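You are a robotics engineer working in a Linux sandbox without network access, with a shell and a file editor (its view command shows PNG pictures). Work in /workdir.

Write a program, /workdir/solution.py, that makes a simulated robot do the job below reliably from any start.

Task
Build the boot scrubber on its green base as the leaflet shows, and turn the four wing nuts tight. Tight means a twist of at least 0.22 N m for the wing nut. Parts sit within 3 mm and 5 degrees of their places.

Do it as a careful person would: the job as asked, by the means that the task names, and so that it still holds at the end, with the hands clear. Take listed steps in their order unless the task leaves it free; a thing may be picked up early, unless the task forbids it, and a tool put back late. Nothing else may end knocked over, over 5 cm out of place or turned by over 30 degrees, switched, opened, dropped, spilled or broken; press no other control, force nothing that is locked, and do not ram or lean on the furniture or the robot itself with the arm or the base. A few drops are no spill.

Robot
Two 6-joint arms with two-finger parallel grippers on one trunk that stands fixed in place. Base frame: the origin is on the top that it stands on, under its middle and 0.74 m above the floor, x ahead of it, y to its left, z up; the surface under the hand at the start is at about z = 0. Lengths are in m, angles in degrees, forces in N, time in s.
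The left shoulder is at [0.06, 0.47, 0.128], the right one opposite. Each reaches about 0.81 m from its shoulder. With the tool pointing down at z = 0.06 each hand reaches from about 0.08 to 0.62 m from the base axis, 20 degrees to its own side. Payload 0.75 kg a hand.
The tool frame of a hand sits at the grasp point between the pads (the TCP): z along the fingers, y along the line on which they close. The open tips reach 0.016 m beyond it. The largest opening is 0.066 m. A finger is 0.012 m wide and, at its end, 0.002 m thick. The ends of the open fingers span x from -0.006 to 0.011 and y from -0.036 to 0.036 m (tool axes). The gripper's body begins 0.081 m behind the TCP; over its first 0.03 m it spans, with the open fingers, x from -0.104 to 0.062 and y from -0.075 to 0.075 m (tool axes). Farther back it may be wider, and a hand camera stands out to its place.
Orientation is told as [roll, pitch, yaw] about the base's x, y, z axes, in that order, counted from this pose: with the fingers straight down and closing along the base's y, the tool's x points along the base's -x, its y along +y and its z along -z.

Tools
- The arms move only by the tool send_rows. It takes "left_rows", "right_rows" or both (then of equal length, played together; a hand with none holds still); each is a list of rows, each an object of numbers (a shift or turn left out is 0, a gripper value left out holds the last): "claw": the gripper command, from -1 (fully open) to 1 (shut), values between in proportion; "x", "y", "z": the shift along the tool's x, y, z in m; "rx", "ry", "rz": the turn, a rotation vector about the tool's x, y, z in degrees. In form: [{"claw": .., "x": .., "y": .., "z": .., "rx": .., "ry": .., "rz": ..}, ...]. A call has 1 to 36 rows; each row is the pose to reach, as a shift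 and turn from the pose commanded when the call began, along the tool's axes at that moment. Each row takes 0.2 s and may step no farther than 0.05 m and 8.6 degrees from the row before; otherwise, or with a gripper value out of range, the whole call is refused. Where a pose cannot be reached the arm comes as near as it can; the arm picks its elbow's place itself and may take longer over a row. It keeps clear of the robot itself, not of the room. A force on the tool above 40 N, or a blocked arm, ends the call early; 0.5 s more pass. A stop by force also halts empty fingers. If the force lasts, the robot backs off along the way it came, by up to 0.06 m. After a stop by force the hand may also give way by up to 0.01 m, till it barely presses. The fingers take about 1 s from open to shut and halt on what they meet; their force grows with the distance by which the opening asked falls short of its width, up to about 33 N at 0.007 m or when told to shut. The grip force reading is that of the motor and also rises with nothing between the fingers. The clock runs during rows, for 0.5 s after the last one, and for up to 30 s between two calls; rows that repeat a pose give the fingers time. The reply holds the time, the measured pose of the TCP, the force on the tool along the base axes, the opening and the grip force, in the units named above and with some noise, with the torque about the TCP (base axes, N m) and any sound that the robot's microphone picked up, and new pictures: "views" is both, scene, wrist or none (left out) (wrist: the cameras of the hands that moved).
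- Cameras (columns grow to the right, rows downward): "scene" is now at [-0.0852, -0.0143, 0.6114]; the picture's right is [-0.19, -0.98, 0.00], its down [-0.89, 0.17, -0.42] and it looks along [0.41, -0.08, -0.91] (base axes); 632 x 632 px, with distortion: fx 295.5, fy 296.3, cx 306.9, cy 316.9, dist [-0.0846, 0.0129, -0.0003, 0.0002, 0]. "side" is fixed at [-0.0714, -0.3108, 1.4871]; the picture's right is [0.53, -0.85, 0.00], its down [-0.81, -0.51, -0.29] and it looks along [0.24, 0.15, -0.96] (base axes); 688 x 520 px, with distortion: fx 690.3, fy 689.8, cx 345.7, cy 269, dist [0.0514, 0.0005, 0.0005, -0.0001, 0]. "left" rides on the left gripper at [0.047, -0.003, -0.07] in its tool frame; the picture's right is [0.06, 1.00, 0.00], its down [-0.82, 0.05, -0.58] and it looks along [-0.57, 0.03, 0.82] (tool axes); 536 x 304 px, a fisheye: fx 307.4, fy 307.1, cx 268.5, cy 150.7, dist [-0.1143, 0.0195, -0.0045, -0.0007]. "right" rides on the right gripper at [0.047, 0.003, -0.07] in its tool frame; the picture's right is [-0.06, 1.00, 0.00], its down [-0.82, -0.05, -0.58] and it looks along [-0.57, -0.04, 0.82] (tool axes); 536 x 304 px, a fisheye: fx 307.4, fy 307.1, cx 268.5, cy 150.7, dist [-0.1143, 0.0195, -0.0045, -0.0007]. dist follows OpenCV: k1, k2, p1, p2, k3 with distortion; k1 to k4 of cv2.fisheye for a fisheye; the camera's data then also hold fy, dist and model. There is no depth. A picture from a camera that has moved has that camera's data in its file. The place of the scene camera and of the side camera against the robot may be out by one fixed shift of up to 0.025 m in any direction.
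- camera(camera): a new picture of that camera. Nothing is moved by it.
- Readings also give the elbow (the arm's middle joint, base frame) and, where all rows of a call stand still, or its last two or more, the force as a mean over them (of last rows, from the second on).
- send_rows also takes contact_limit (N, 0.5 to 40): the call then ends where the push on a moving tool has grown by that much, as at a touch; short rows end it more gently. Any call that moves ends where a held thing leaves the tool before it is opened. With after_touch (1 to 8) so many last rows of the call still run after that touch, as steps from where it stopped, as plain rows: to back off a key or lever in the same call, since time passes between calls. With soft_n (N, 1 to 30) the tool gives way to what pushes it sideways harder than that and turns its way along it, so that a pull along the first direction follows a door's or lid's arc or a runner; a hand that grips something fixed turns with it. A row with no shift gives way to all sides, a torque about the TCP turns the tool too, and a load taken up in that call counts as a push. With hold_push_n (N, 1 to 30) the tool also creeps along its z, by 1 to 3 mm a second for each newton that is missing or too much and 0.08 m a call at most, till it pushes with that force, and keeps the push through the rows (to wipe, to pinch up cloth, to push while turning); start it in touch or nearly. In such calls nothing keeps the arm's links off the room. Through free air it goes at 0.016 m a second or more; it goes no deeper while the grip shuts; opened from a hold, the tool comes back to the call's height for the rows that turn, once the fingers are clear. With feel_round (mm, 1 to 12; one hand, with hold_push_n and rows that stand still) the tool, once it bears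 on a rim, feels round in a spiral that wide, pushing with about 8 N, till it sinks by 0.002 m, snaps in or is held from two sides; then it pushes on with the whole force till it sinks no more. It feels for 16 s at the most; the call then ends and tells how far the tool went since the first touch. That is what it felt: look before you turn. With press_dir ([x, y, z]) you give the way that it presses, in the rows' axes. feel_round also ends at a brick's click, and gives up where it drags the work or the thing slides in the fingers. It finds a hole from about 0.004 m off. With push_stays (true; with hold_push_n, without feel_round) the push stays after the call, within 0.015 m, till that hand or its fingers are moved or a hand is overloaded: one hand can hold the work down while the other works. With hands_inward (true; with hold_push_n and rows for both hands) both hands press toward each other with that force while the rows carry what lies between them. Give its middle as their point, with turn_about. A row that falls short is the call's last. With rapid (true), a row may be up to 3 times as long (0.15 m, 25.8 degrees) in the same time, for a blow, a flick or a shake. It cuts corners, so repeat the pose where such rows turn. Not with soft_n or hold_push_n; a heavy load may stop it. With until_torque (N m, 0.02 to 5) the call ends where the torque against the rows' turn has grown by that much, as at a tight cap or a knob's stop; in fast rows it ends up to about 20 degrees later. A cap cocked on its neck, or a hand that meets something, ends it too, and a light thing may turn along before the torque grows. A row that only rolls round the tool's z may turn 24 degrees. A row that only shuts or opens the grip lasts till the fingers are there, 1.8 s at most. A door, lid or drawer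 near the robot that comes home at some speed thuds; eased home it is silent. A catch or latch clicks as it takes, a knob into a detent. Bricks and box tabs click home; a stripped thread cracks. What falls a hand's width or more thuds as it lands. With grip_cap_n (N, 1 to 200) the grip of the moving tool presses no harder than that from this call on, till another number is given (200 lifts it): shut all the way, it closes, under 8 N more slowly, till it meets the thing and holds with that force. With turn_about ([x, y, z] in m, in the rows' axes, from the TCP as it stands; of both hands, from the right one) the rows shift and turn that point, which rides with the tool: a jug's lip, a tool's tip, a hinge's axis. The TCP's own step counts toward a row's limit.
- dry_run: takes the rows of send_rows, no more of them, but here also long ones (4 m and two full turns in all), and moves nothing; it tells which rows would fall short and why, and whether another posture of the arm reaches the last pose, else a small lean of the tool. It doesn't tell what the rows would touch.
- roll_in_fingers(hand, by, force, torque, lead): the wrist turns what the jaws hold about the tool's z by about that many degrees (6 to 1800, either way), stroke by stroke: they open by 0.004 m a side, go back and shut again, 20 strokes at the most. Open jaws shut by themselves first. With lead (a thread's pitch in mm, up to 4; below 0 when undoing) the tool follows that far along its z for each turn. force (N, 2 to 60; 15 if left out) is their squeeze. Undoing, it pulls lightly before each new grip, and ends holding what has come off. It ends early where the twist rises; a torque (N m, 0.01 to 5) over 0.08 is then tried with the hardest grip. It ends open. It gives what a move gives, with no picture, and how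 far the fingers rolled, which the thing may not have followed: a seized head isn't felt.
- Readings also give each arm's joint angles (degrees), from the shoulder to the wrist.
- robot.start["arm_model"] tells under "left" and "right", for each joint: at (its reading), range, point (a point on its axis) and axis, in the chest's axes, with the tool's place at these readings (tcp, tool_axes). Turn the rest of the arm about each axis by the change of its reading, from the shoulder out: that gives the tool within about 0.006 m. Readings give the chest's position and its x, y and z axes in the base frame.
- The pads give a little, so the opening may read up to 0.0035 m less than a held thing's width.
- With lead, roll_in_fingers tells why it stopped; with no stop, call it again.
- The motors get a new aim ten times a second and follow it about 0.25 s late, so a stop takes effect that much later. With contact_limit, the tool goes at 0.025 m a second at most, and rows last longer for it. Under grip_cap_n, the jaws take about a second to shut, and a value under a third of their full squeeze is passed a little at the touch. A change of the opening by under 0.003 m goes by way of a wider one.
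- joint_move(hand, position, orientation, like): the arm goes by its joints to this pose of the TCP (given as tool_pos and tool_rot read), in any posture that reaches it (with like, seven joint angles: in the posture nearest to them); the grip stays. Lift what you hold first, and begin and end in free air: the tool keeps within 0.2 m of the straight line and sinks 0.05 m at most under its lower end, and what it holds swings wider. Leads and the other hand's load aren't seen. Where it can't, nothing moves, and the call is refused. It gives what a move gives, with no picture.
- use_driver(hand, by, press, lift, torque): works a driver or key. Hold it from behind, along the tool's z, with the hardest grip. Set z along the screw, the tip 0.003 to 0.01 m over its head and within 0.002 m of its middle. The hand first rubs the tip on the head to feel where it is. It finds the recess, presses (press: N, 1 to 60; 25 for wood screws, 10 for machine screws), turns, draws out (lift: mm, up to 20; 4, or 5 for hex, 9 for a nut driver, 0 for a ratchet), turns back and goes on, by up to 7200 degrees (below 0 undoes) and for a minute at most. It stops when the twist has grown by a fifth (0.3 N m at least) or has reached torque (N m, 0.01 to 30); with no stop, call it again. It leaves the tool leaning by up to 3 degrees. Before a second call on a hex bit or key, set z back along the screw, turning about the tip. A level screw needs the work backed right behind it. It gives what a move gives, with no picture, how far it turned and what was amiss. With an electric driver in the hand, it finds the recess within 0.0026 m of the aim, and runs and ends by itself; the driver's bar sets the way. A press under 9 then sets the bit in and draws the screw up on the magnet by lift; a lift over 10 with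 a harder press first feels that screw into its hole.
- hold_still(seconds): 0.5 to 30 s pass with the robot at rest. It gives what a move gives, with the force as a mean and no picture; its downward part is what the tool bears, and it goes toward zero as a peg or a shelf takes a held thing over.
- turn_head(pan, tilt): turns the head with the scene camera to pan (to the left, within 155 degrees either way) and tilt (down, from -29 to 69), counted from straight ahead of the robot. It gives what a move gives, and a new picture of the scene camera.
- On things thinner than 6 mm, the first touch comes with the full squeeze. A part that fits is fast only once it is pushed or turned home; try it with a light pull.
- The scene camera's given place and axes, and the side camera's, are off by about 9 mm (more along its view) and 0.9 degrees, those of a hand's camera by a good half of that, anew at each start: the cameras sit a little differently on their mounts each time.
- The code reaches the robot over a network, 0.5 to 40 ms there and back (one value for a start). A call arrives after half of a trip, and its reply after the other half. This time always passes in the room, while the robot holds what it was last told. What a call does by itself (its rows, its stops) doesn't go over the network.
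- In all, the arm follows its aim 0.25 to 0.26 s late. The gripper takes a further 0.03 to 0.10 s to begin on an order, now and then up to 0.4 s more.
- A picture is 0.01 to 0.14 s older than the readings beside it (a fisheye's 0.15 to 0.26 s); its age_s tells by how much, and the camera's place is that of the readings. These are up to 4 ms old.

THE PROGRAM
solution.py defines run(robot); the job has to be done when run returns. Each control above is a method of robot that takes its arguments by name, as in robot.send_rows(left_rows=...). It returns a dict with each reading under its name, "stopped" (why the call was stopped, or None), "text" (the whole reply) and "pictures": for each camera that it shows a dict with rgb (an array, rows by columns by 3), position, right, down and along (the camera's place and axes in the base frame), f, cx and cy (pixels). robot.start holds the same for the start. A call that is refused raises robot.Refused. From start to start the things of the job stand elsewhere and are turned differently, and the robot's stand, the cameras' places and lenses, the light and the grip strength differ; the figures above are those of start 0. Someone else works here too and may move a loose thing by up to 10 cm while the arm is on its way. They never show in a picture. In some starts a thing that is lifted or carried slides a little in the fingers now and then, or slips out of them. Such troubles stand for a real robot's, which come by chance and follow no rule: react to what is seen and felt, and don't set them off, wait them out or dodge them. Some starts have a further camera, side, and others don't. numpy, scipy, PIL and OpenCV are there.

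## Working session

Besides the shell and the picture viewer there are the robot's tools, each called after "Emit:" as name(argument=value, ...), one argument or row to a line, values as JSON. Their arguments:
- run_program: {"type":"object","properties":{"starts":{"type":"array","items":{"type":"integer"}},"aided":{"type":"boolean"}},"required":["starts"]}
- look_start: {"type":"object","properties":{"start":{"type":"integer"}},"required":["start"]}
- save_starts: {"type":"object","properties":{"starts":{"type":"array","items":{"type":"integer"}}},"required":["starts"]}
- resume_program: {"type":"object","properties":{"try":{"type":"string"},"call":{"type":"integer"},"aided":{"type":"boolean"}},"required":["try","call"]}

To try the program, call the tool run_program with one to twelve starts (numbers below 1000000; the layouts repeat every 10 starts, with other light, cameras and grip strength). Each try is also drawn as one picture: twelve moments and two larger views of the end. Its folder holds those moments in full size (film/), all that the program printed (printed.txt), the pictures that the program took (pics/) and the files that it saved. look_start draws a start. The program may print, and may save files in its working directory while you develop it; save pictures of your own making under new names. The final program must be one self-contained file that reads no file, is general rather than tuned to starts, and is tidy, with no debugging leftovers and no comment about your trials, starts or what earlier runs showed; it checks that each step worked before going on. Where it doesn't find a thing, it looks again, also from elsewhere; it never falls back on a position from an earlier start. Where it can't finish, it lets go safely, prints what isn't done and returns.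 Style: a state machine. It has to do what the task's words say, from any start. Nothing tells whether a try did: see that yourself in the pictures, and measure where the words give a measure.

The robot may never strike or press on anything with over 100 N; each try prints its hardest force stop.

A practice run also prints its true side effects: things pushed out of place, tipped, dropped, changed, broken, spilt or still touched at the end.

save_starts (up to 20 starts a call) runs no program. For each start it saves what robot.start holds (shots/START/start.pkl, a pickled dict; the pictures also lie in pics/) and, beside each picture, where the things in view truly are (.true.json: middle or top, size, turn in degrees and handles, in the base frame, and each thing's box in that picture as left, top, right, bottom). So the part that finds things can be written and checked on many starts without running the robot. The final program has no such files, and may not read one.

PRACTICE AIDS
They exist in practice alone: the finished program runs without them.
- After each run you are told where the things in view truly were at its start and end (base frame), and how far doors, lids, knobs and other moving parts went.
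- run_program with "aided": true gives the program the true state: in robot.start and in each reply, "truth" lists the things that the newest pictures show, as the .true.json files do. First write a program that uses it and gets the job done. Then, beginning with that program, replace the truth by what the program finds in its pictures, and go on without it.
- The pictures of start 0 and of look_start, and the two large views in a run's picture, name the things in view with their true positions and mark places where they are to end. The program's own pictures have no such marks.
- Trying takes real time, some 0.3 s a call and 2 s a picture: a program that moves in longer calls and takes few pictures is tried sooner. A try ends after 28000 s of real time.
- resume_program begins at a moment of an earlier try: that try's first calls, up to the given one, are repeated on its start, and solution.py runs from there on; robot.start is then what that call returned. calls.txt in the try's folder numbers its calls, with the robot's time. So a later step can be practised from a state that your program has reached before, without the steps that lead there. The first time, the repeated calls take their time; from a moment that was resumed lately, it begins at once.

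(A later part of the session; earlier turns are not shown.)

```bash
cd /workdir; cat src/d_vision.py src/e_parts.py
```

```text
# ---------------------------------------------------------------- pictures and model fitting

TONES = np.array([(0.33, 0.33, 0.33), (1.0, -1.0, 0.0), (0.5, 0.5, -1.0)], np.float32)


class View:
    """A picture with its lens and the best known pose of its camera."""

    def __init__(self, picture, frame=None):
        self.rgb = np.asarray(picture["rgb"], np.uint8)
        self.tones = cv2.transform(cv2.GaussianBlur(self.rgb.astype(np.float32), (0, 0), 0.7), TONES)
        self.focal = np.array([picture["f"], picture.get("fy", picture["f"])])
        self.centre = np.array([picture["cx"], picture["cy"]])
        self.dist = np.asarray(picture.get("dist", np.zeros(5)), float)
        self.fisheye = picture.get("model") == "fisheye"
        axes = np.array([picture["right"], picture["down"], picture["along"]], float).T
        self.given = pose(picture["position"], Rotation.from_matrix(axes).as_matrix())
        self.frame = self.given if frame is None else frame
        self.screens = []

    @property
    def eye(self):
        return self.frame[:3, 3]

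    def project(self, points):
        local = carry(inverse(self.frame), points)
        if self.fisheye:
            off_axis = np.maximum(norm(local[..., :2]), 1e-9)
            angle = np.arctan2(off_axis, local[..., 2])
            bent = angle * np.polyval(np.r_[self.dist[3::-1], 1], np.minimum(angle, 1.3) ** 2)
            plane = local[..., :2] * (bent / off_axis)[..., None]
        else:
            k1, k2, p1, p2, k3 = self.dist
            x, y = np.moveaxis(local[..., :2] / np.maximum(local[..., 2:], 1e-3), -1, 0)
            r2 = np.minimum(x * x + y * y, 3.0)
            scale = 1 + r2 * (k1 + r2 * (k2 + r2 * k3))
            plane = np.stack([x * scale + 2 * p1 * x * y + p2 * (r2 + 2 * x * x),
                              y * scale + 2 * p2 * x * y + p1 * (r2 + 2 * y * y)], -1)
        return plane * self.focal + self.centre

    def rays(self, pixels):
        plane = ((np.asarray(pixels, float) - self.centre) / self.focal).reshape(-1, 1, 2)
        undistort = cv2.fisheye.undistortPoints if self.fisheye else cv2.undistortPoints
        plane = undistort(plane, np.eye(3), self.dist).reshape(-1, 2)
        return unit(np.c_[plane, np.ones(len(plane))]) @ self.frame[:3, :3].T

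    def on_level(self, pixels, height):
        rays = self.rays(pixels)
        return self.eye + rays * ((height - self.eye[2]) / np.minimum(rays[:, 2:], -1e-3))

    def shows(self, pixels, margin=3):
        size = np.array(self.rgb.shape[1::-1]) - 1
        inside = ((pixels >= margin) & (pixels <= size - margin)).all(-1)
        return inside & (norm(pixels - self.centre) < 285) if self.fisheye else inside

    def sample(self, image, pixels):
        grid = np.asarray(pixels, np.float32).reshape(len(pixels), -1, 2)
        values = cv2.remap(image, grid, None, cv2.INTER_LINEAR, borderMode=cv2.BORDER_REPLICATE)
        return values.reshape(pixels.shape[:-1] + image.shape[2:])

    def silhouette(self, bodies, grow=0):
        mask = np.zeros(self.rgb.shape[:2], np.uint8)
        for body in bodies:
            for solid in body.solids:
                points = carry(body.frame, solid.wire)
                points = points[unit(points - self.eye) @ self.frame[:3, 2] > 0.3]
                if len(points) > 2:
                    cv2.fillConvexPoly(mask, cv2.convexHull(self.project(points).round().astype(np.int32)), 1)
        return cv2.dilate(mask, np.ones((2 * grow + 1, 2 * grow + 1), np.uint8)) > 0

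    def labels(self):
        """Each pixel's material, judged by its colour against that of the table around it."""
        logs = np.log(cv2.GaussianBlur(self.rgb.astype(np.float32), (0, 0), 0.8) + 12)
        tint = cv2.transform(logs, np.array([(1 / 3, 1 / 3, 1 / 3), (1, -1, 0), (0, 1, -1)], np.float32))
        small = cv2.resize(tint, None, fx=0.25, fy=0.25, interpolation=cv2.INTER_AREA)
        pixels = np.indices(small.shape[:2])[::-1].reshape(2, -1).T * 4 + 1.5
        seen = (on_table(self.on_level(pixels, 0)) & self.shows(pixels)).reshape(small.shape[:2])
        pale = small[seen & (abs(small - (5.2, 0.05, 0.16)) < (0.8, 0.14, 0.13)).all(-1)]
        table = np.broadcast_to(commonest(pale) if len(pale) else (5.2, 0.05, 0.16), small.shape)
        for _ in range(3):
            plain = (seen & (abs(small - table) < (0.5, 0.045, 0.028)).all(-1)).astype(np.float32)[..., None]
            weight = cv2.GaussianBlur(plain, (0, 0), 10)[..., None]
            table = (cv2.GaussianBlur(small * plain, (0, 0), 10) + 1e-3 * table) / (weight + 1e-3)
        light, reddish, yellowish = np.moveaxis(tint - cv2.resize(table, tint.shape[1::-1]), -1, 0)
        rules = ((RED, (reddish > 0.33) & (yellowish < 0.3)),
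                 (YELLOW, (yellowish > 0.33) & (reddish > -0.05)),
                 (GREEN, (reddish < -0.2) & (yellowish > -0.1) & (light < -0.3)),
                 (BLACK, (light < -1.05) | ((light < -0.6) & (yellowish < -0.04))),
                 (WOOD, (reddish > 0.065) & (yellowish > 0.065)),
                 (STEEL, (yellowish < -0.04) & (reddish + yellowish < -0.11)),
                 (PAPER, yellowish < -0.035),
                 (TABLE, (abs(reddish + 0.03) < 0.1) & (yellowish < 0.065) & (light > -0.6)))
        return np.select([rule for _, rule in rules], [name for name, _ in rules], CLUTTER).astype(np.uint8)


def on_table(points):
    return (points[..., 0] > 0.03) & (points[..., 0] < 0.72) & (abs(points[..., 1]) < 0.74)


def commonest(tints):
    """The middle of the densest cluster of hues."""
    counts, *bins = np.histogram2d(tints[:, 1], tints[:, 2], 50, ((-0.15, 0.35),) * 2)
    peak = np.unravel_index(ndimage.gaussian_filter(counts, 1.5).argmax(), counts.shape)
    distance = norm(tints[:, 1:] - (bins[0][peak[0]], bins[1][peak[1]]))
    return np.median(tints[distance <= distance.min() + 0.03], 0)


class Edges:
    """Points on a body's visible outline, with the colour step expected across each."""

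    def __init__(self, view, body, scene, spacing=4.0, clearance=3.0):
        self.view, self.body = view, body
        ends, inner, material = body.outline(view.eye)
        ends_seen = view.project(carry(body.frame, ends))
        length = np.minimum(norm(ends_seen[:, 1] - ends_seen[:, 0]), 600) / spacing
        count = np.maximum(np.round(length), 1).astype(int)
        edge = np.repeat(np.arange(len(ends)), count)
        along = (np.arange(len(edge)) - np.repeat(np.cumsum(count) - count, count) + 0.5) / count[edge]
        run = ends[edge, 1] - ends[edge, 0]
        points = ends[edge, 0] + run * along[:, None]
        pixels = view.project(carry(body.frame, points))
        tangent = unit(view.project(carry(body.frame, points + unit(run) * 1e-4)) - pixels)
        inward = view.project(carry(body.frame, points + unit(inner[edge] - points) * 1e-4)) - pixels
        normal = tangent[:, ::-1] * (1, -1)
        normal *= -np.sign((normal * inward).sum(1))[:, None]
        self.points, self.pixels, self.normal = points, pixels, normal
        self.weight, self.inside = np.minimum(length / count, 1)[edge], material[edge]
        self.outside = np.full(len(edge), TABLE)
        self.whole = self.weight.sum()
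        self.keep(view.shows(pixels) & (self.weight > 0.02))
        if len(self.points):
            self.drop_hidden(list(scene) + view.screens, clearance)

    def keep(self, chosen):
        for name in ("points", "pixels", "normal", "weight", "inside", "outside"):
            setattr(self, name, getattr(self, name)[chosen])

    def drop_hidden(self, scene, clearance):
        view = self.view
        distance = norm(carry(self.body.frame, self.points) - view.eye)
        offsets = np.array([-clearance, -0.3, 1.5, clearance])[:, None, None]
        rays = view.rays(self.pixels + offsets * self.normal)
        depth, material = (a.reshape(4, -1) for a in cast(scene, view.eye, rays))
        covered = (depth < distance - 4 * MM) & (material != self.inside)
        self.outside = material[2]
        self.keep(~covered.any(0) & (material[1] == self.inside) & (depth[1] > distance - 12 * MM)
                  & (material[2] != self.inside) & (material[2:] != CLUTTER).all(0))

    def response(self, pixels):
        """How well the picture steps as expected at pixels of shape (edge points, any, 2)."""
        view, normal = self.view, self.normal[:, None]
        side = normal[..., ::-1] * (1.2, -1.2)
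        step = sum(view.sample(view.tones, pixels + shift - normal * 0.8)
                   - view.sample(view.tones, pixels + shift + normal * 0.8) for shift in (-side, 0, side)) / 3
        size = norm(step)
        expected = unit((COLOURS[self.inside] - COLOURS[self.outside]) @ TONES.T)
        agreement = np.maximum((step * expected[:, None]).sum(-1) / np.maximum(size, 1e-6), 0) ** 2
        mirror = (self.inside >= STEEL) | (self.outside >= STEEL)
        return size * np.where(mirror[:, None], 0.7, agreement)

    def search(self, reach):
        """The best step across each edge point: its offset in pixels and the trust in it."""
        offsets = np.arange(-reach - 0.5, reach + 0.6, 0.5)
        score = self.response(self.pixels[:, None] + offsets[:, None] * self.normal[:, None])
        left, middle, right = score[:, :-2], score[:, 1:-1], score[:, 2:]
        peaks = np.where((middle >= left) & (middle > right), middle, 0)
        best = (np.sqrt(peaks) * np.exp(-0.5 * (offsets[1:-1] / reach) ** 2)).argmax(1)
        rows = np.arange(len(best))
        left, middle, right, peak = (a[rows, best] for a in (left, middle, right, peaks))
        fraction = np.clip(0.5 * (right - left) / np.maximum(2 * middle - left - right, 1e-6), -0.5, 0.5)
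        return offsets[1:-1][best] + 0.5 * fraction, np.clip((peak - 3) / 12, 0, 1)

    def best_shift(self, reach, stride=2):
        """The shift of the whole outline in the picture that suits best, and its score."""
        steps = np.arange(-reach, reach + 0.1, stride)
        shifts = np.array(list(itertools.product(steps, steps)))
        score = self.weight @ np.minimum(self.response(self.pixels[:, None] + shifts), 20)
        return shifts[score.argmax()], score.max()

    def slopes(self):
        """How far each point moves across its edge in the picture per metre of shift."""
        world = carry(self.body.frame, self.points)
        moved = self.view.project(world[:, None] + np.eye(3) * 1e-5) - self.view.project(world)[:, None]
        return (moved * self.normal[:, None]).sum(-1) / 1e-5


class Belief:
    """A pose to be fitted, shared by views or bodies and tied to where it is believed to be.

    The doubt is given along and about the axes of `pivot`, a pose that rides with the owners."""

    def __init__(self, owners, shift, tilt, pivot=None):
        self.owners = owners
        self.start = self.pivot = owners[0].frame if pivot is None else pivot
        self.sigma = np.r_[np.broadcast_to(shift, 3), np.broadcast_to(tilt, 3)]
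        self.covariance = np.diag(self.sigma ** 2)

    def strain(self):
        return gap(inverse(self.start) @ self.pivot, pose()) / self.sigma

    def apply(self, step):
        moved = self.pivot @ nudged(pose(), step)
        for owner in self.owners:
            owner.frame = moved @ inverse(self.pivot) @ owner.frame
        self.pivot = moved


def fit(sightings, beliefs, reaches=(6, 3, 2)):
    """Moves the believed poses till the outlines of (view, body, scene) lie on the pictures' edges.

    Returns, for each sighting, the length of outline that matched and the length looked for."""
    sigma = np.concatenate([belief.sigma for belief in beliefs])
    support = np.zeros((len(sightings), 2))
    for reach in reaches:
        found = []
        for index, sighting in enumerate(sightings):
            edges = Edges(*sighting)
            support[index] = 0, edges.weight.sum()
            if len(edges.points):
                offset, trust = edges.search(reach)
                found.append((index, edges, edges.pixels + offset[:, None] * edges.normal, trust, edges.slopes()))
        for scale in (reach / 2, reach / 3, reach / 4):
            matrix = np.eye(len(sigma))
            vector = -np.concatenate([belief.strain() for belief in beliefs])
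            for index, edges, target, trust, slopes in found:
                world = carry(edges.body.frame, edges.points)
                miss = ((target - edges.view.project(world)) * edges.normal).sum(1)
                jacobian = np.zeros((len(miss), len(sigma)))
                for i, belief in enumerate(beliefs):
                    sign = (edges.body in belief.owners) - (edges.view in belief.owners)
                    if sign:
                        axes, lever = belief.pivot[:3, :3], np.cross(world - belief.pivot[:3, 3], slopes)
                        jacobian[:, 6 * i:6 * i + 6] = sign * np.c_[slopes @ axes, lever @ axes] * belief.sigma
                weight = edges.weight * trust / (1 + (miss / scale) ** 2) ** 2
                matrix += jacobian.T @ (jacobian * weight[:, None])
                vector += jacobian.T @ (weight * miss)
                support[index, 0] = edges.weight @ ((trust > 0.25) & (abs(miss) < 1))
            covariance = np.linalg.inv(matrix)
            step, covariance = covariance @ vector * sigma, covariance * np.outer(sigma, sigma)
            for i, belief in enumerate(beliefs):
                belief.apply(step[6 * i:6 * i + 6])
                belief.covariance = covariance[6 * i:6 * i + 6, 6 * i:6 * i + 6]
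    return support


def search_pose(sightings, pivot, spans, steps):
    """Tries the sighted body at a grid of shifts and turns about the pivot, and leaves it at the best."""
    body = sightings[0][1]
    grid = np.array(list(itertools.product(*(np.arange(-round(span / step), round(span / step) + 1) * step
                                             for span, step in zip(spans, steps)))))
    moves = np.tile(np.eye(4), (len(grid), 1, 1))
    moves[:, :3, 3], moves[:, :3, :3] = grid[:, :3], Rotation.from_rotvec(grid[:, 3:]).as_matrix()
    frames = pivot @ moves @ inverse(pivot) @ body.frame
    score = -norm(grid / (np.array(spans) + 1e-6))
    for sighting in sightings:
        edges = Edges(*sighting, spacing=8)
        for first in range(0, len(frames) if len(edges.points) else 0, 1000):
            some = slice(first, first + 1000)
            points = np.einsum("mij,nj->nmi", frames[some, :3, :3], edges.points) + frames[some, :3, 3]
            score[some] += edges.weight @ np.minimum(edges.response(edges.view.project(points)), 20)
    body.frame = frames[score.argmax()]


def share(support):
    """The part of the outline looked for that was found."""
    return support[..., 0].sum() / (support[..., 1].sum() + 3)


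# ---------------------------------------------------------------- the kit and the hands (mm)

SIGNS = (-1, 1)
STUDS = [(68 * a, 112 * b) for a in SIGNS for b in SIGNS]
STUD_TOP, PIN_TOP, FEET = 121, 20, 3 * MM
BASE = ([box((-94.7, 94.7), (-134.6, 134.6), (0, 6), GREEN)]
        + [lathe(x, y, [(10.4, 6), (10.4, 22)], GREEN) for x, y in STUDS]
        + [lathe(x, y, [(3.75, 22), (3.75, STUD_TOP - 0.8), (3, STUD_TOP)], STEEL) for x, y in STUDS]
        + [lathe(68 * a, y, [(2.5, 6), (2.5, PIN_TOP - 2), (1, PIN_TOP)], STEEL, 12)
           for a in SIGNS for y in (-69, -23, 23, 69)])


def sole_brush(colour):
    return [box((-85, 85), (-14, 14), (0, 16), WOOD), box((-46, 46), (-11, 11), (16, 45), colour, False),
            *(mouth(68 * a, 0, 16, 3.3) for a in SIGNS)]


SCRAPER_BAR = [box((-128, 128), (-13, 13), (0, 4), STEEL), box((-91, 91), (10, 13), (4, 31.9), BLADE),
               box((-91, 91), (10, 13), (31.9, 32), RIDGE), *(mouth(112 * a, 0, 4, 4.4, RIDGE) for a in SIGNS)]
SIDE_BRUSH = [box((-85, 85), (-17, 17), (0, 40), WOOD), box((-50, 50), (17, 46), (4, 36), YELLOW, False),
              *(mouth(68 * a, 0, 40, 4.4) for a in SIGNS)]
COVER_STRIP = [box((-85, 85), (-14, 14), (0, 8), GREEN), *(mouth(68 * a, 0, 8, 4.4) for a in SIGNS)]
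RACK = [box((38 * a, 52 * a), (-22, 22), (-14, -3), CLUTTER, False) for a in SIGNS]
SPACER_TUBE = [lathe(0, 0, [(10.9, 0), (10.9, 35)], BLACK, 24), mouth(0, 0, 35, 4.5)]
WING = np.array([(8, 2), (15, 5.5), (19.5, 14), (19.3, 17), (17.3, 19), (13.5, 17.7), (8, 11.5)])
WING_NUT = [lathe(0, 0, [(8.8, 0), (8.5, 11.9)], STEEL), mouth(0, 0, 12, 8.5, RIDGE), mouth(0, 0, 12.1, 4.4),
            *(plate(WING * (a, 1), (-1.8, 1.8), BLADE) for a in SIGNS)]
LEAFLET = [plate([(0, 0), (157, 260), (165, 255), (10, 0)], (-217, 217), PAPER)]
PALM = [box((-20, 20), (-75, 75), (-110, -81), CLUTTER, False), box((-38, 32), (-30, 30), (-225, -95), CLUTTER, False),
        box((-104, -38), (-22, 22), (-140, -98), CLUTTER, False), box((20, 62), (-12, 12), (-92, -72), CLUTTER, False)]
ARM_FOOT = [lathe(0, 0, [(108, -128), (108, -120), (72, -50)], CLUTTER, 8, False),
            box((-200, -60), (-50, 50), (-128, -60), CLUTTER, False)]
ARM_LINKS = ([box((-32, 32), (-58, 58), (-55, 18), CLUTTER, False)],
             [box((-24, 24), (-42, 42), (-15, 318), CLUTTER, False), box((-24, 80), (-52, 52), (255, 322), CLUTTER, False)],
             [box((-20, 205), (-48, 48), (-22, 24), CLUTTER, False)],
             [box((-100, 18), (-36, 36), (-22, 24), CLUTTER, False)])
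POLE = [plate([(-27, 0), (27, 0), (-90, 450), (-170, 450)], (-27, 27), CLUTTER, False), lathe(0, 0, [(50, 0), (50, 30)], CLUTTER, 8, False)]


def finger(side, sections, material):
    """The finger on the given side of a shut hand, from (z, x span, y span) sections."""
    return Solid(np.array([(x, side * y, z) for z, xs, ys in sections for x in xs for y in ys]) * MM,
                 material, material != CLUTTER)


FINGER_TIP = [(16, (-1.4, 8.6), (0, 1.6)), (-25, (-16.3, 16.7), (4.1, 19.5))]
FINGER_ROOT = [(-25, (-17, 17.5), (4, 20)), (-58, (-28, 28), (2, 28)), (-81, (-22, 22), (0, 40))]
FINGER_TIPS = {side: [finger(side, FINGER_TIP, BLACK)] for side in SIGNS}
FINGERS = {side: [finger(side, FINGER_TIP, CLUTTER), finger(side, FINGER_ROOT, CLUTTER)] for side in SIGNS}


def finger_bodies(tool, opening, shapes=FINGERS):
    return [Body(shapes[side], tool @ pose(side * opening / 2 * Y)) for side in SIGNS]


def arm_bodies(side, joints, opening):
    *links, tool = link_poses(side, joints)
    return [Body(ARM_FOOT, pose(SHOULDERS[side])), *map(Body, ARM_LINKS, links), Body(PALM, tool),
            *finger_bodies(tool, opening)]
```

```bash
cd /workdir; cat src/f_search.py src/g_arm.py src/h_kinds.py
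```

```text
# ---------------------------------------------------------------- finding things by their colours

REWARDS = np.zeros((12, 12), np.float32)
REWARDS[:, TABLE] = -1
REWARDS[np.diag_indices(12)] = 1
REWARDS[TABLE] = np.where(np.arange(12) == TABLE, 0, -1)
REWARDS[TABLE, CLUTTER] = REWARDS[CLUTTER] = 0
REWARDS[STEEL, (PAPER, GREEN)] = 0.5
REWARDS[BLADE, (TABLE, PAPER, STEEL)] = (0, 0.7, 1)
REWARDS[PAPER, STEEL] = -1


class Pattern:
    """Points inside a shape, level by level, with the material that a camera should see there."""

    def __init__(self, slices, spacing, period=2 * np.pi):
        """A slice is (material, share of the score, x span, y span, z), in mm."""
        self.groups = []
        for material, share, xs, ys, z in slices:
            axes = [np.linspace(*span, max(2, round(abs(span[1] - span[0]) / spacing) + 1)) for span in (xs, ys)]
            points = np.array(list(itertools.product(*axes))) * MM
            self.groups.append((material, share / len(points), points, z * MM))
        self.anchor = self.groups[0][2].mean(0)
        radius = max(norm(points).max() for _, _, points, _ in self.groups)
        self.yaw_step, self.period = min(5 * MM / radius, 20 * DEG), period


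class Ground:
    """The pictures' labels laid out flat over a patch of the table, at any height."""

    def __init__(self, views, centre=(0.375, 0.0), half=(0.5, 0.9), cell=4 * MM):
        self.views, self.cell, self.labels = views, cell, [view.labels.copy() for view in views]
        self.corner = np.asarray(centre, float)[:2] - half
        self.shape = tuple(np.round(2 * np.broadcast_to(half, 2) / cell).astype(int))
        self.cells = self.corner + cell * np.indices(self.shape).reshape(2, -1).T
        self.pixels = {}
        for view, labels in zip(views, self.labels):
            labels[view.silhouette(view.screens, 4)] = CLUTTER

    def explain(self, bodies, grow=2):
        """Takes known things out of the search."""
        for view, labels in zip(self.views, self.labels):
            labels[view.silhouette(bodies, grow)] = CLUTTER

    def crop_to_table(self):
        """Takes the wall and the floor out of the search."""
        for view, labels in zip(self.views, self.labels):
            _, patches, stats, _ = cv2.connectedComponentsWithStats(
                cv2.erode((labels == TABLE).astype(np.uint8), np.ones((3, 3), np.uint8)))
            pixels = np.argwhere((stats[:, cv2.CC_STAT_AREA] > 1500)[patches] & (patches > 0))[:, ::-1]
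            inside = np.zeros_like(labels)
            if len(pixels):
                cv2.fillConvexPoly(inside, cv2.convexHull(pixels.astype(np.int32)), 1)
            labels[cv2.erode(inside, np.ones((5, 5), np.uint8)) == 0] = CLUTTER

    def layer(self, height):
        height = round(height, 3)
        if height not in self.pixels:
            points = np.c_[self.cells, np.full(len(self.cells), height)]
            index, best, first = np.full(len(points), -1, np.int32), np.full(len(points), 0.4), 0
            for view in self.views:
                pixels, central = view.project(points), unit(points - view.eye) @ view.frame[:3, 2]
                better = view.shows(pixels) & (central > best)
                index[better] = first + np.round(pixels[better]) @ (1, view.rgb.shape[1])
                best[better], first = central[better], first + view.labels.size
            self.pixels[height] = index
        return np.concatenate([labels.ravel() for labels in self.labels] + [[CLUTTER]])[self.pixels[height]]

    def best(self, pattern, level=0.0, allowed=on_table, yaws=None):
        """The best score and pose of a pattern that rests at the given level.

        The middle of the pattern's first slice has to lie on its own colour, at an allowed place."""
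        rewards = [REWARDS[material][self.layer(level + z)] * share for material, share, _, z in pattern.groups]
        anchor = pattern.anchor
        seeds = np.flatnonzero((rewards[0] > 0) & allowed(self.cells))
        seeds = seeds[::len(seeds) // 1500 + 1]
        if yaws is None:
            yaws = np.arange(0, pattern.period, pattern.yaw_step)
        best = (-1.0, None)
        for yaw in yaws if len(seeds) else ():
            spin = turn(Z * yaw)[:2, :2]
            score = 0
            for reward, (_, _, points, _) in zip(rewards, pattern.groups):
                steps = np.round((points - anchor) @ spin.T / self.cell).astype(int) @ (self.shape[1], 1)
                score = score + reward.take(seeds[:, None] + steps, mode="clip").sum(1)
            if score.max() > best[0]:
                middle = self.cells[seeds[score > score.max() - 0.01]]
                middle = middle[norm(middle - self.cells[seeds[score.argmax()]]) < 15 * MM].mean(0)
                best = (score.max(), flat_pose(*(middle - spin @ anchor), level, yaw))
        return best


def agreement(view, body, scene):
    """How well the picture's colours suit the body where it should show: from -1 to 1."""
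    pixels = np.argwhere(view.silhouette([body]) & ~view.silhouette(view.screens, 3))[:, ::-1]
    pixels = pixels[::len(pixels) // 700 + 1]
    pixels = pixels[view.shows(pixels)]
    if len(pixels) < 10:
        return 0.0
    rays = view.rays(pixels)
    depth, material = cast([body], view.eye, rays)
    visible = np.isfinite(depth) & (depth <= cast(scene, view.eye, rays)[0])
    return REWARDS[material, view.labels[pixels[:, 1], pixels[:, 0]]][visible].sum() / (visible.sum() + 1)


def surround(x, y, share, z=0):
    """Slices of bare table on the four sides of a shape."""
    return [(TABLE, share / 4, xs, ys, z) for a in SIGNS
            for xs, ys in (((a * x, a * x), (-y / 2, y / 2)), ((-x / 2, x / 2), (a * y, a * y)))]


def sole_pattern(colour):
    return Pattern([(colour, 0.25, (-42, 42), (-8, 8), 40), (colour, 0.25, (-42, 42), (-8, 8), 22),
                    (WOOD, 0.25, (-81, -54), (-10, 10), 12), (WOOD, 0.25, (54, 81), (-10, 10), 12)], 9, np.pi)


BASE_PATTERN = Pattern([(GREEN, 0.2, (-8, 8), (-8, 8), 6), (GREEN, 0.8, (-90, 90), (-130, 130), 6)], 20, np.pi)
SIDE_PATTERN = Pattern([(YELLOW, 0.4, (-45, 45), (22, 42), 33), (WOOD, 0.4, (-81, 81), (-13, 13), 38),
                        (WOOD, 0.2, (-81, 81), (-13, 13), 12)], 11)
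STRIP_PATTERN = Pattern([(GREEN, 1.0, (-82, 82), (-11, 11), 6)], 8, np.pi)
BAR_PATTERN = Pattern([(STEEL, 0.3, (100, 125), (-10, 10), 3), (STEEL, 0.3, (-125, -100), (-10, 10), 3),
                       (BLADE, 0.2, (-90, 90), (-9, 6), 3), (BLADE, 0.2, (-90, 90), (11.5, 11.5), 31)], 8)
SPACER_PATTERN = Pattern([(BLACK, 0.5, (-4, 4), (-4, 4), 28), (BLACK, 0.5, (-4, 4), (-4, 4), 6),
                          *surround(38, 38, 0.8, 18)], 4, 1 * DEG)
NUT_PATTERN = Pattern([(STEEL, 0.7, (-5, 5), (-5, 5), 8), (BLADE, 0.15, (11, 17), (0, 0), 14),
                       (BLADE, 0.15, (-17, -11), (0, 0), 14), *surround(30, 30, 0.8, 8)], 4, np.pi)
LEAFLET_PATTERN = Pattern([(PAPER, 0.1, (6, 10), (-4, 4), 12)]
                          + [(PAPER, 0.3, (0.6 * z,) * 2, (-205, 205), z) for z in (12, 130, 250)], 20)


# ---------------------------------------------------------------- driving one arm

WIDE_OPEN, EMPTY = 0.066, 1.5 * MM
PAD = np.array([3.6, 0, 16]) * MM
FRICTION = np.array([0.26, 0, 0, 0.15, 0.1, 0.15]) * DEG
SAG_PER_TORQUE, FRICTION_PER_SAG = 0.155 * DEG, 0.64
JOINT_SIGNS = {"left": np.array([-1, 1, 1, -1, 1, -1]), "right": np.ones(6)}


class Setback(Exception):
    """A step did not work out; the state machine decides how to go on."""


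def between(start, end, fractions):
    step = gap(end, start)
    return [nudged(start, step * fraction) for fraction in fractions]


def eased(count):
    """Fractions of a way that start and end gently."""
    return (1 - np.cos(np.linspace(0, np.pi, int(np.ceil(count * np.pi / 2)) + 2)[1:])) / 2


class Arm:
    """Knows where an arm truly is, and brings it to a pose in spite of its soft joints."""

    def __init__(self, robot, side):
        self.robot, self.side = robot, side
        self.lens = View(robot.start["pictures"][side])
        self.given_mount = inverse(read_pose(robot.start, side)) @ self.lens.given
        self.mount, self.offsets = self.given_mount, np.zeros(6)
        self.finger_sighting, self.base_sightings = None, []
        self.load, self.trim = 0.0, np.zeros((2, 6))
        self.note(robot.start)
        self.lose_aim()

    def note(self, reply):
        self.reply, self.opening = reply, reply[self.side + "_opening"]
        self.reading = joints_for(self.side, read_pose(reply, self.side))

    def lose_aim(self):
        """After a stop the commanded pose is only known roughly."""
        self.aim, self.aim_known = self.reading + self.lag_band(self.reading).mean(0), False

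    @property
    def joints(self):
        return self.reading + self.offsets

    @property
    def tool(self):
        return tool_pose(self.side, self.joints)

    def effort(self, tool, start=None):
        """Roughly the seconds that the way to a pose takes."""
        change = abs(joints_for(self.side, tool) - (self.joints if start is None else start))
        return (change / DEG / (20, 20, 20, 30, 30, 30)).max()

    def bodies(self, joints=None, opening=None):
        return arm_bodies(self.side, self.joints if joints is None else joints,
                          self.opening if opening is None else opening)

    def reaches(self, tool, margin=2 * DEG):
        reading = joints_for(self.side, tool) - self.offsets
        return bool(((reading > LOWEST + margin) & (reading < HIGHEST - margin)).all())

    def leaned(self, tool):
        """The pose, leaned about the fingertips as little as it takes to be within easy reach."""
        tip = carry(tool, PAD)
        axis = np.cross(unit((tip - SHOULDERS[self.side]) * (1, 1, 0)), Z)
        for angle in np.arange(0, 8, 0.25) * DEG:
            result = pose(tip, turn(axis * angle)) @ pose(-tip) @ tool
            if joints_for(self.side, result)[2] - self.offsets[2] > 33 * DEG:
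                break
        return result

    def look(self):
        view = View(self.robot.camera(camera=self.side)["pictures"][self.side])
        self.reading = joints_for(self.side, view.given @ inverse(self.given_mount))
        view.frame, view.screens = self.tool @ self.mount, finger_bodies(self.tool, self.opening)
        return view

    def imagine(self, tool):
        """The camera as it would stand with the open hand at a pose; its picture is not to be used."""
        self.lens.frame, self.lens.screens = tool @ self.mount, finger_bodies(tool, WIDE_OPEN)
        return self.lens

    def lag_band(self, joints):
        """By how much the command has to lead a joint that moves down (first row) or up."""
        links = link_poses(self.side, joints)
        outward = links[0][:3, 0]
        elbow, wrist, tool = ((links[i][:3, 3] - SHOULDERS[self.side]) @ outward for i in (2, 4, 6))
        moments = 0.86 * wrist + (0.41 + self.load) * tool + np.array([0.81, -1.27 - self.load]) * elbow
        sag = np.r_[0, -SAG_PER_TORQUE * 9.81 * moments, 0, 0, 0]
        friction = FRICTION + FRICTION_PER_SAG * abs(sag)
        return sag + np.outer(SIGNS, friction) + self.trim

    def send(self, aims, opening=None, **options):
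        """Sends commanded joint angles as rows. Returns why the call was stopped, if it was."""
        back = inverse(tool_pose(self.side, self.aim))
        rows = []
        for aim in aims:
            step = (gap(back @ tool_pose(self.side, aim), pose()) / (1, 1, 1, DEG, DEG, DEG)).round(6)
            rows.append(dict(zip(("x", "y", "z", "rx", "ry", "rz"), map(float, step))))
        if opening is not None:
            rows[0]["claw"] = float(np.clip(1 - 2 * opening / WIDE_OPEN, -1, 1))
        self.note(self.robot.send_rows(**{self.side + "_rows": rows}, **options))
        self.aim = aims[-1]
        if self.reply["stopped"] or any("out of reach" in key for key in self.reply):
            self.lose_aim()
        return self.reply["stopped"]

    def play(self, path, opening=None, free=True, **options):
        """Follows true joint angles. A move through free air also teaches how the joints lag."""
        last, (low, high) = self.reading, self.lag_band(self.reading)
        slack = np.clip((self.aim - last - low) / np.maximum(high - low, 1e-4), 0, 1)
        aims = []
        for joints in np.array(path) - self.offsets:
            slack = np.clip(slack + (joints - last) / (0.12 * DEG), 0, 1)
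            low, high = self.lag_band(joints)
            aims.append(joints + low + slack * (high - low))
            last = joints
        if np.isnan(aims).any():
            raise Setback("a pose is out of reach")
        for first in range(0, len(aims), 36):
            stopped = self.send(aims[first:first + 36], opening, **options)
            if stopped:
                return stopped
        if free:
            short = np.clip(last - self.reading, -0.5 * DEG, 0.5 * DEG)
            self.trim = np.clip(self.trim + 0.6 * np.array([slack < 0.2, slack > 0.8]) * short, -DEG, DEG)
        return None

    def glide(self, tool, speed=0.1, **options):
        """Moves in a straight line."""
        if not self.aim_known and options.get("free", True):
            self.renew_aim()
        step = gap(tool, self.tool)
        count = max(norm(step[:3]) / (0.2 * speed), norm(step[3:]) / (6.5 * DEG))
        poses = between(self.tool, tool, eased(count)) + [tool]
        return self.play([joints_for(self.side, frame) for frame in poses], **options)

    def swing(self, waypoints, **options):
        """Moves through free air by the joints."""
        if not self.aim_known:
            self.renew_aim()
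        path = [self.joints]
        for joints in waypoints:
            start, change = path[-1], joints - path[-1]
            rates = np.array([jacobian(self.side, start + change * f) @ change for f in (0, 0.25, 0.5, 0.75, 1)])
            count = max(norm(rates[:, :3]).max() / 0.042, norm(rates[:, 3:]).max() / (7.2 * DEG))
            path += [start + change * fraction for fraction in eased(count)]
        return self.play(path[1:] + path[-1:], **options)

    def renew_aim(self):
        frame = tool_pose(self.side, self.aim)
        angles = Rotation.from_matrix(frame[:3, :3] @ DOWN).as_euler("xyz", degrees=True)
        like = np.insert(self.aim * JOINT_SIGNS[self.side] / DEG, 2, 0)
        self.note(self.robot.joint_move(hand=self.side, position=frame[:3, 3].tolist(),
                                        orientation=angles.tolist(), like=like.tolist()))
        self.aim_known = not self.reply["stopped"]

    def settle(self, tool, points, tolerance, tries=4):
        """Corrects the pose till the given points of the tool's frame are near enough to their places."""
        for attempt in range(tries + 1):
            miss = carry(tool, points) - carry(self.tool, points)
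            miss = norm(miss * (1, 1, 0.4)).max()
            if miss < tolerance or attempt == tries:
                return miss
            self.glide(tool, 0.01)

    def set_opening(self, opening):
        self.send([self.aim], opening)
        return self.opening


# ---------------------------------------------------------------- the kinds of part and their places

class Grip:
    """A way to hold a part: the middle of the fingertips goes to `point` (mm, in the part's frame)."""

    def __init__(self, point, width, slack, yaw, tilt, cost):
        rotation = turn(Z * yaw) @ turn(Y * tilt) @ DOWN
        tip = np.array(point) * MM + Z * 5 * MM * abs(np.sin(tilt))
        self.tool = pose(tip - rotation @ PAD, rotation)
        self.width, self.opening = width * MM, (width + 2 * slack) * MM
        self.tilt, self.cost = abs(tilt), cost + abs(tilt) / (10 * DEG)


def grips(points, width, slack, yaws=(0, 180), tilts=(0, 8, -8, 16, -16, 26, -26, 36, -36, 45, -45)):
    return [Grip(point, width, slack, yaw * DEG, tilt * DEG, 1.5 * rank ** 0.5)
            for rank, point in enumerate(points) for yaw in yaws for tilt in tilts]


class Kind:
    def __init__(self, name, solids, pattern, least_score, mass, holes, turns, holds, seats, level=0):
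        """`turns` are the yaws that leave the part looking the same; seats are (x, y, z, yaw) on the base."""
        self.name, self.solids, self.pattern, self.least_score = name, solids, pattern, least_score
        self.mass, self.level = mass, level * MM
        self.holes = np.outer(holes, X) * MM
        self.peg = (PIN_TOP if seats[0][2] < PIN_TOP else STUD_TOP) * MM
        self.turns = [flat_pose(0, 0, 0, yaw * DEG) for yaw in turns]
        self.grips = sorted(holds, key=lambda grip: grip.cost)
        self.seats = [flat_pose(x * MM, y * MM, z * MM, yaw * DEG) for x, y, z, yaw in seats]


def sole_kind(name, colour, y):
    return Kind(name + " sole brush", sole_brush(colour), sole_pattern(colour), 0.4, 0.07, (-68, 68), (0, 180),
                grips([(x, 0, 7) for x in (0, 36, -36, 64, -64)], 28, 7), [(0, a * y, 6, 0) for a in SIGNS])


ROUND = range(0, 360, 30)
BLACK_SOLE, RED_SOLE = sole_kind("black", BLACK, 69), sole_kind("red", RED, 23)
BAR = Kind("scraper bar", SCRAPER_BAR, BAR_PATTERN, 0.35, 0.2, (-112, 112), (0,),
           grips([(x, 11.5, 14) for x in (0, 40, -40, 72, -72)], 3, 9), [(68 * a, 0, 22, -90 * a) for a in SIGNS])
SPACER = Kind("spacer tube", SPACER_TUBE, SPACER_PATTERN, 0.3, 0.02, (0,), ROUND,
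              grips([(0, 0, 16)], 21.8, 8, ROUND), [(x, y, 26, 0) for x, y in STUDS])
SIDE = Kind("side brush", SIDE_BRUSH, SIDE_PATTERN, 0.45, 0.16, (-68, 68), (0,),
            grips([(64 * a, 0, z) for z in (18, 30) for a in SIGNS], 34, 7), [(0, 112 * a, 61, 90 + 90 * a) for a in SIGNS])
STRIP = Kind("cover strip", COVER_STRIP, STRIP_PATTERN, 0.55, 0.04, (-68, 68), (0, 180),
             grips([(x, 0, 1.5) for x in (0, 24, -24)], 28, 6), [(0, 112 * a, 101, 0) for a in SIGNS], level=14)
NUT = Kind("wing nut", WING_NUT, NUT_PATTERN, 0.45, 0.02, (0,), ROUND,
           grips([(0, 0, 3)], 17.5, 7), [(x, y, 109, 0) for x, y in STUDS])
STEPS = ((RED_SOLE, BLACK_SOLE), (BAR,), (SPACER,), (SIDE,), (STRIP,), (NUT,))
SEARCH_ORDER = (SIDE, RED_SOLE, BLACK_SOLE, STRIP, BAR, SPACER, NUT)


class Part(Body):
    def __init__(self, kind, frame):
        super().__init__(kind.solids, frame)
        self.kind, self.seat = kind, None

    def is_among(self, parts, radius):
        return any(part.kind is self.kind and norm(part.frame[:2, 3] - self.frame[:2, 3]) < radius for part in parts)
```

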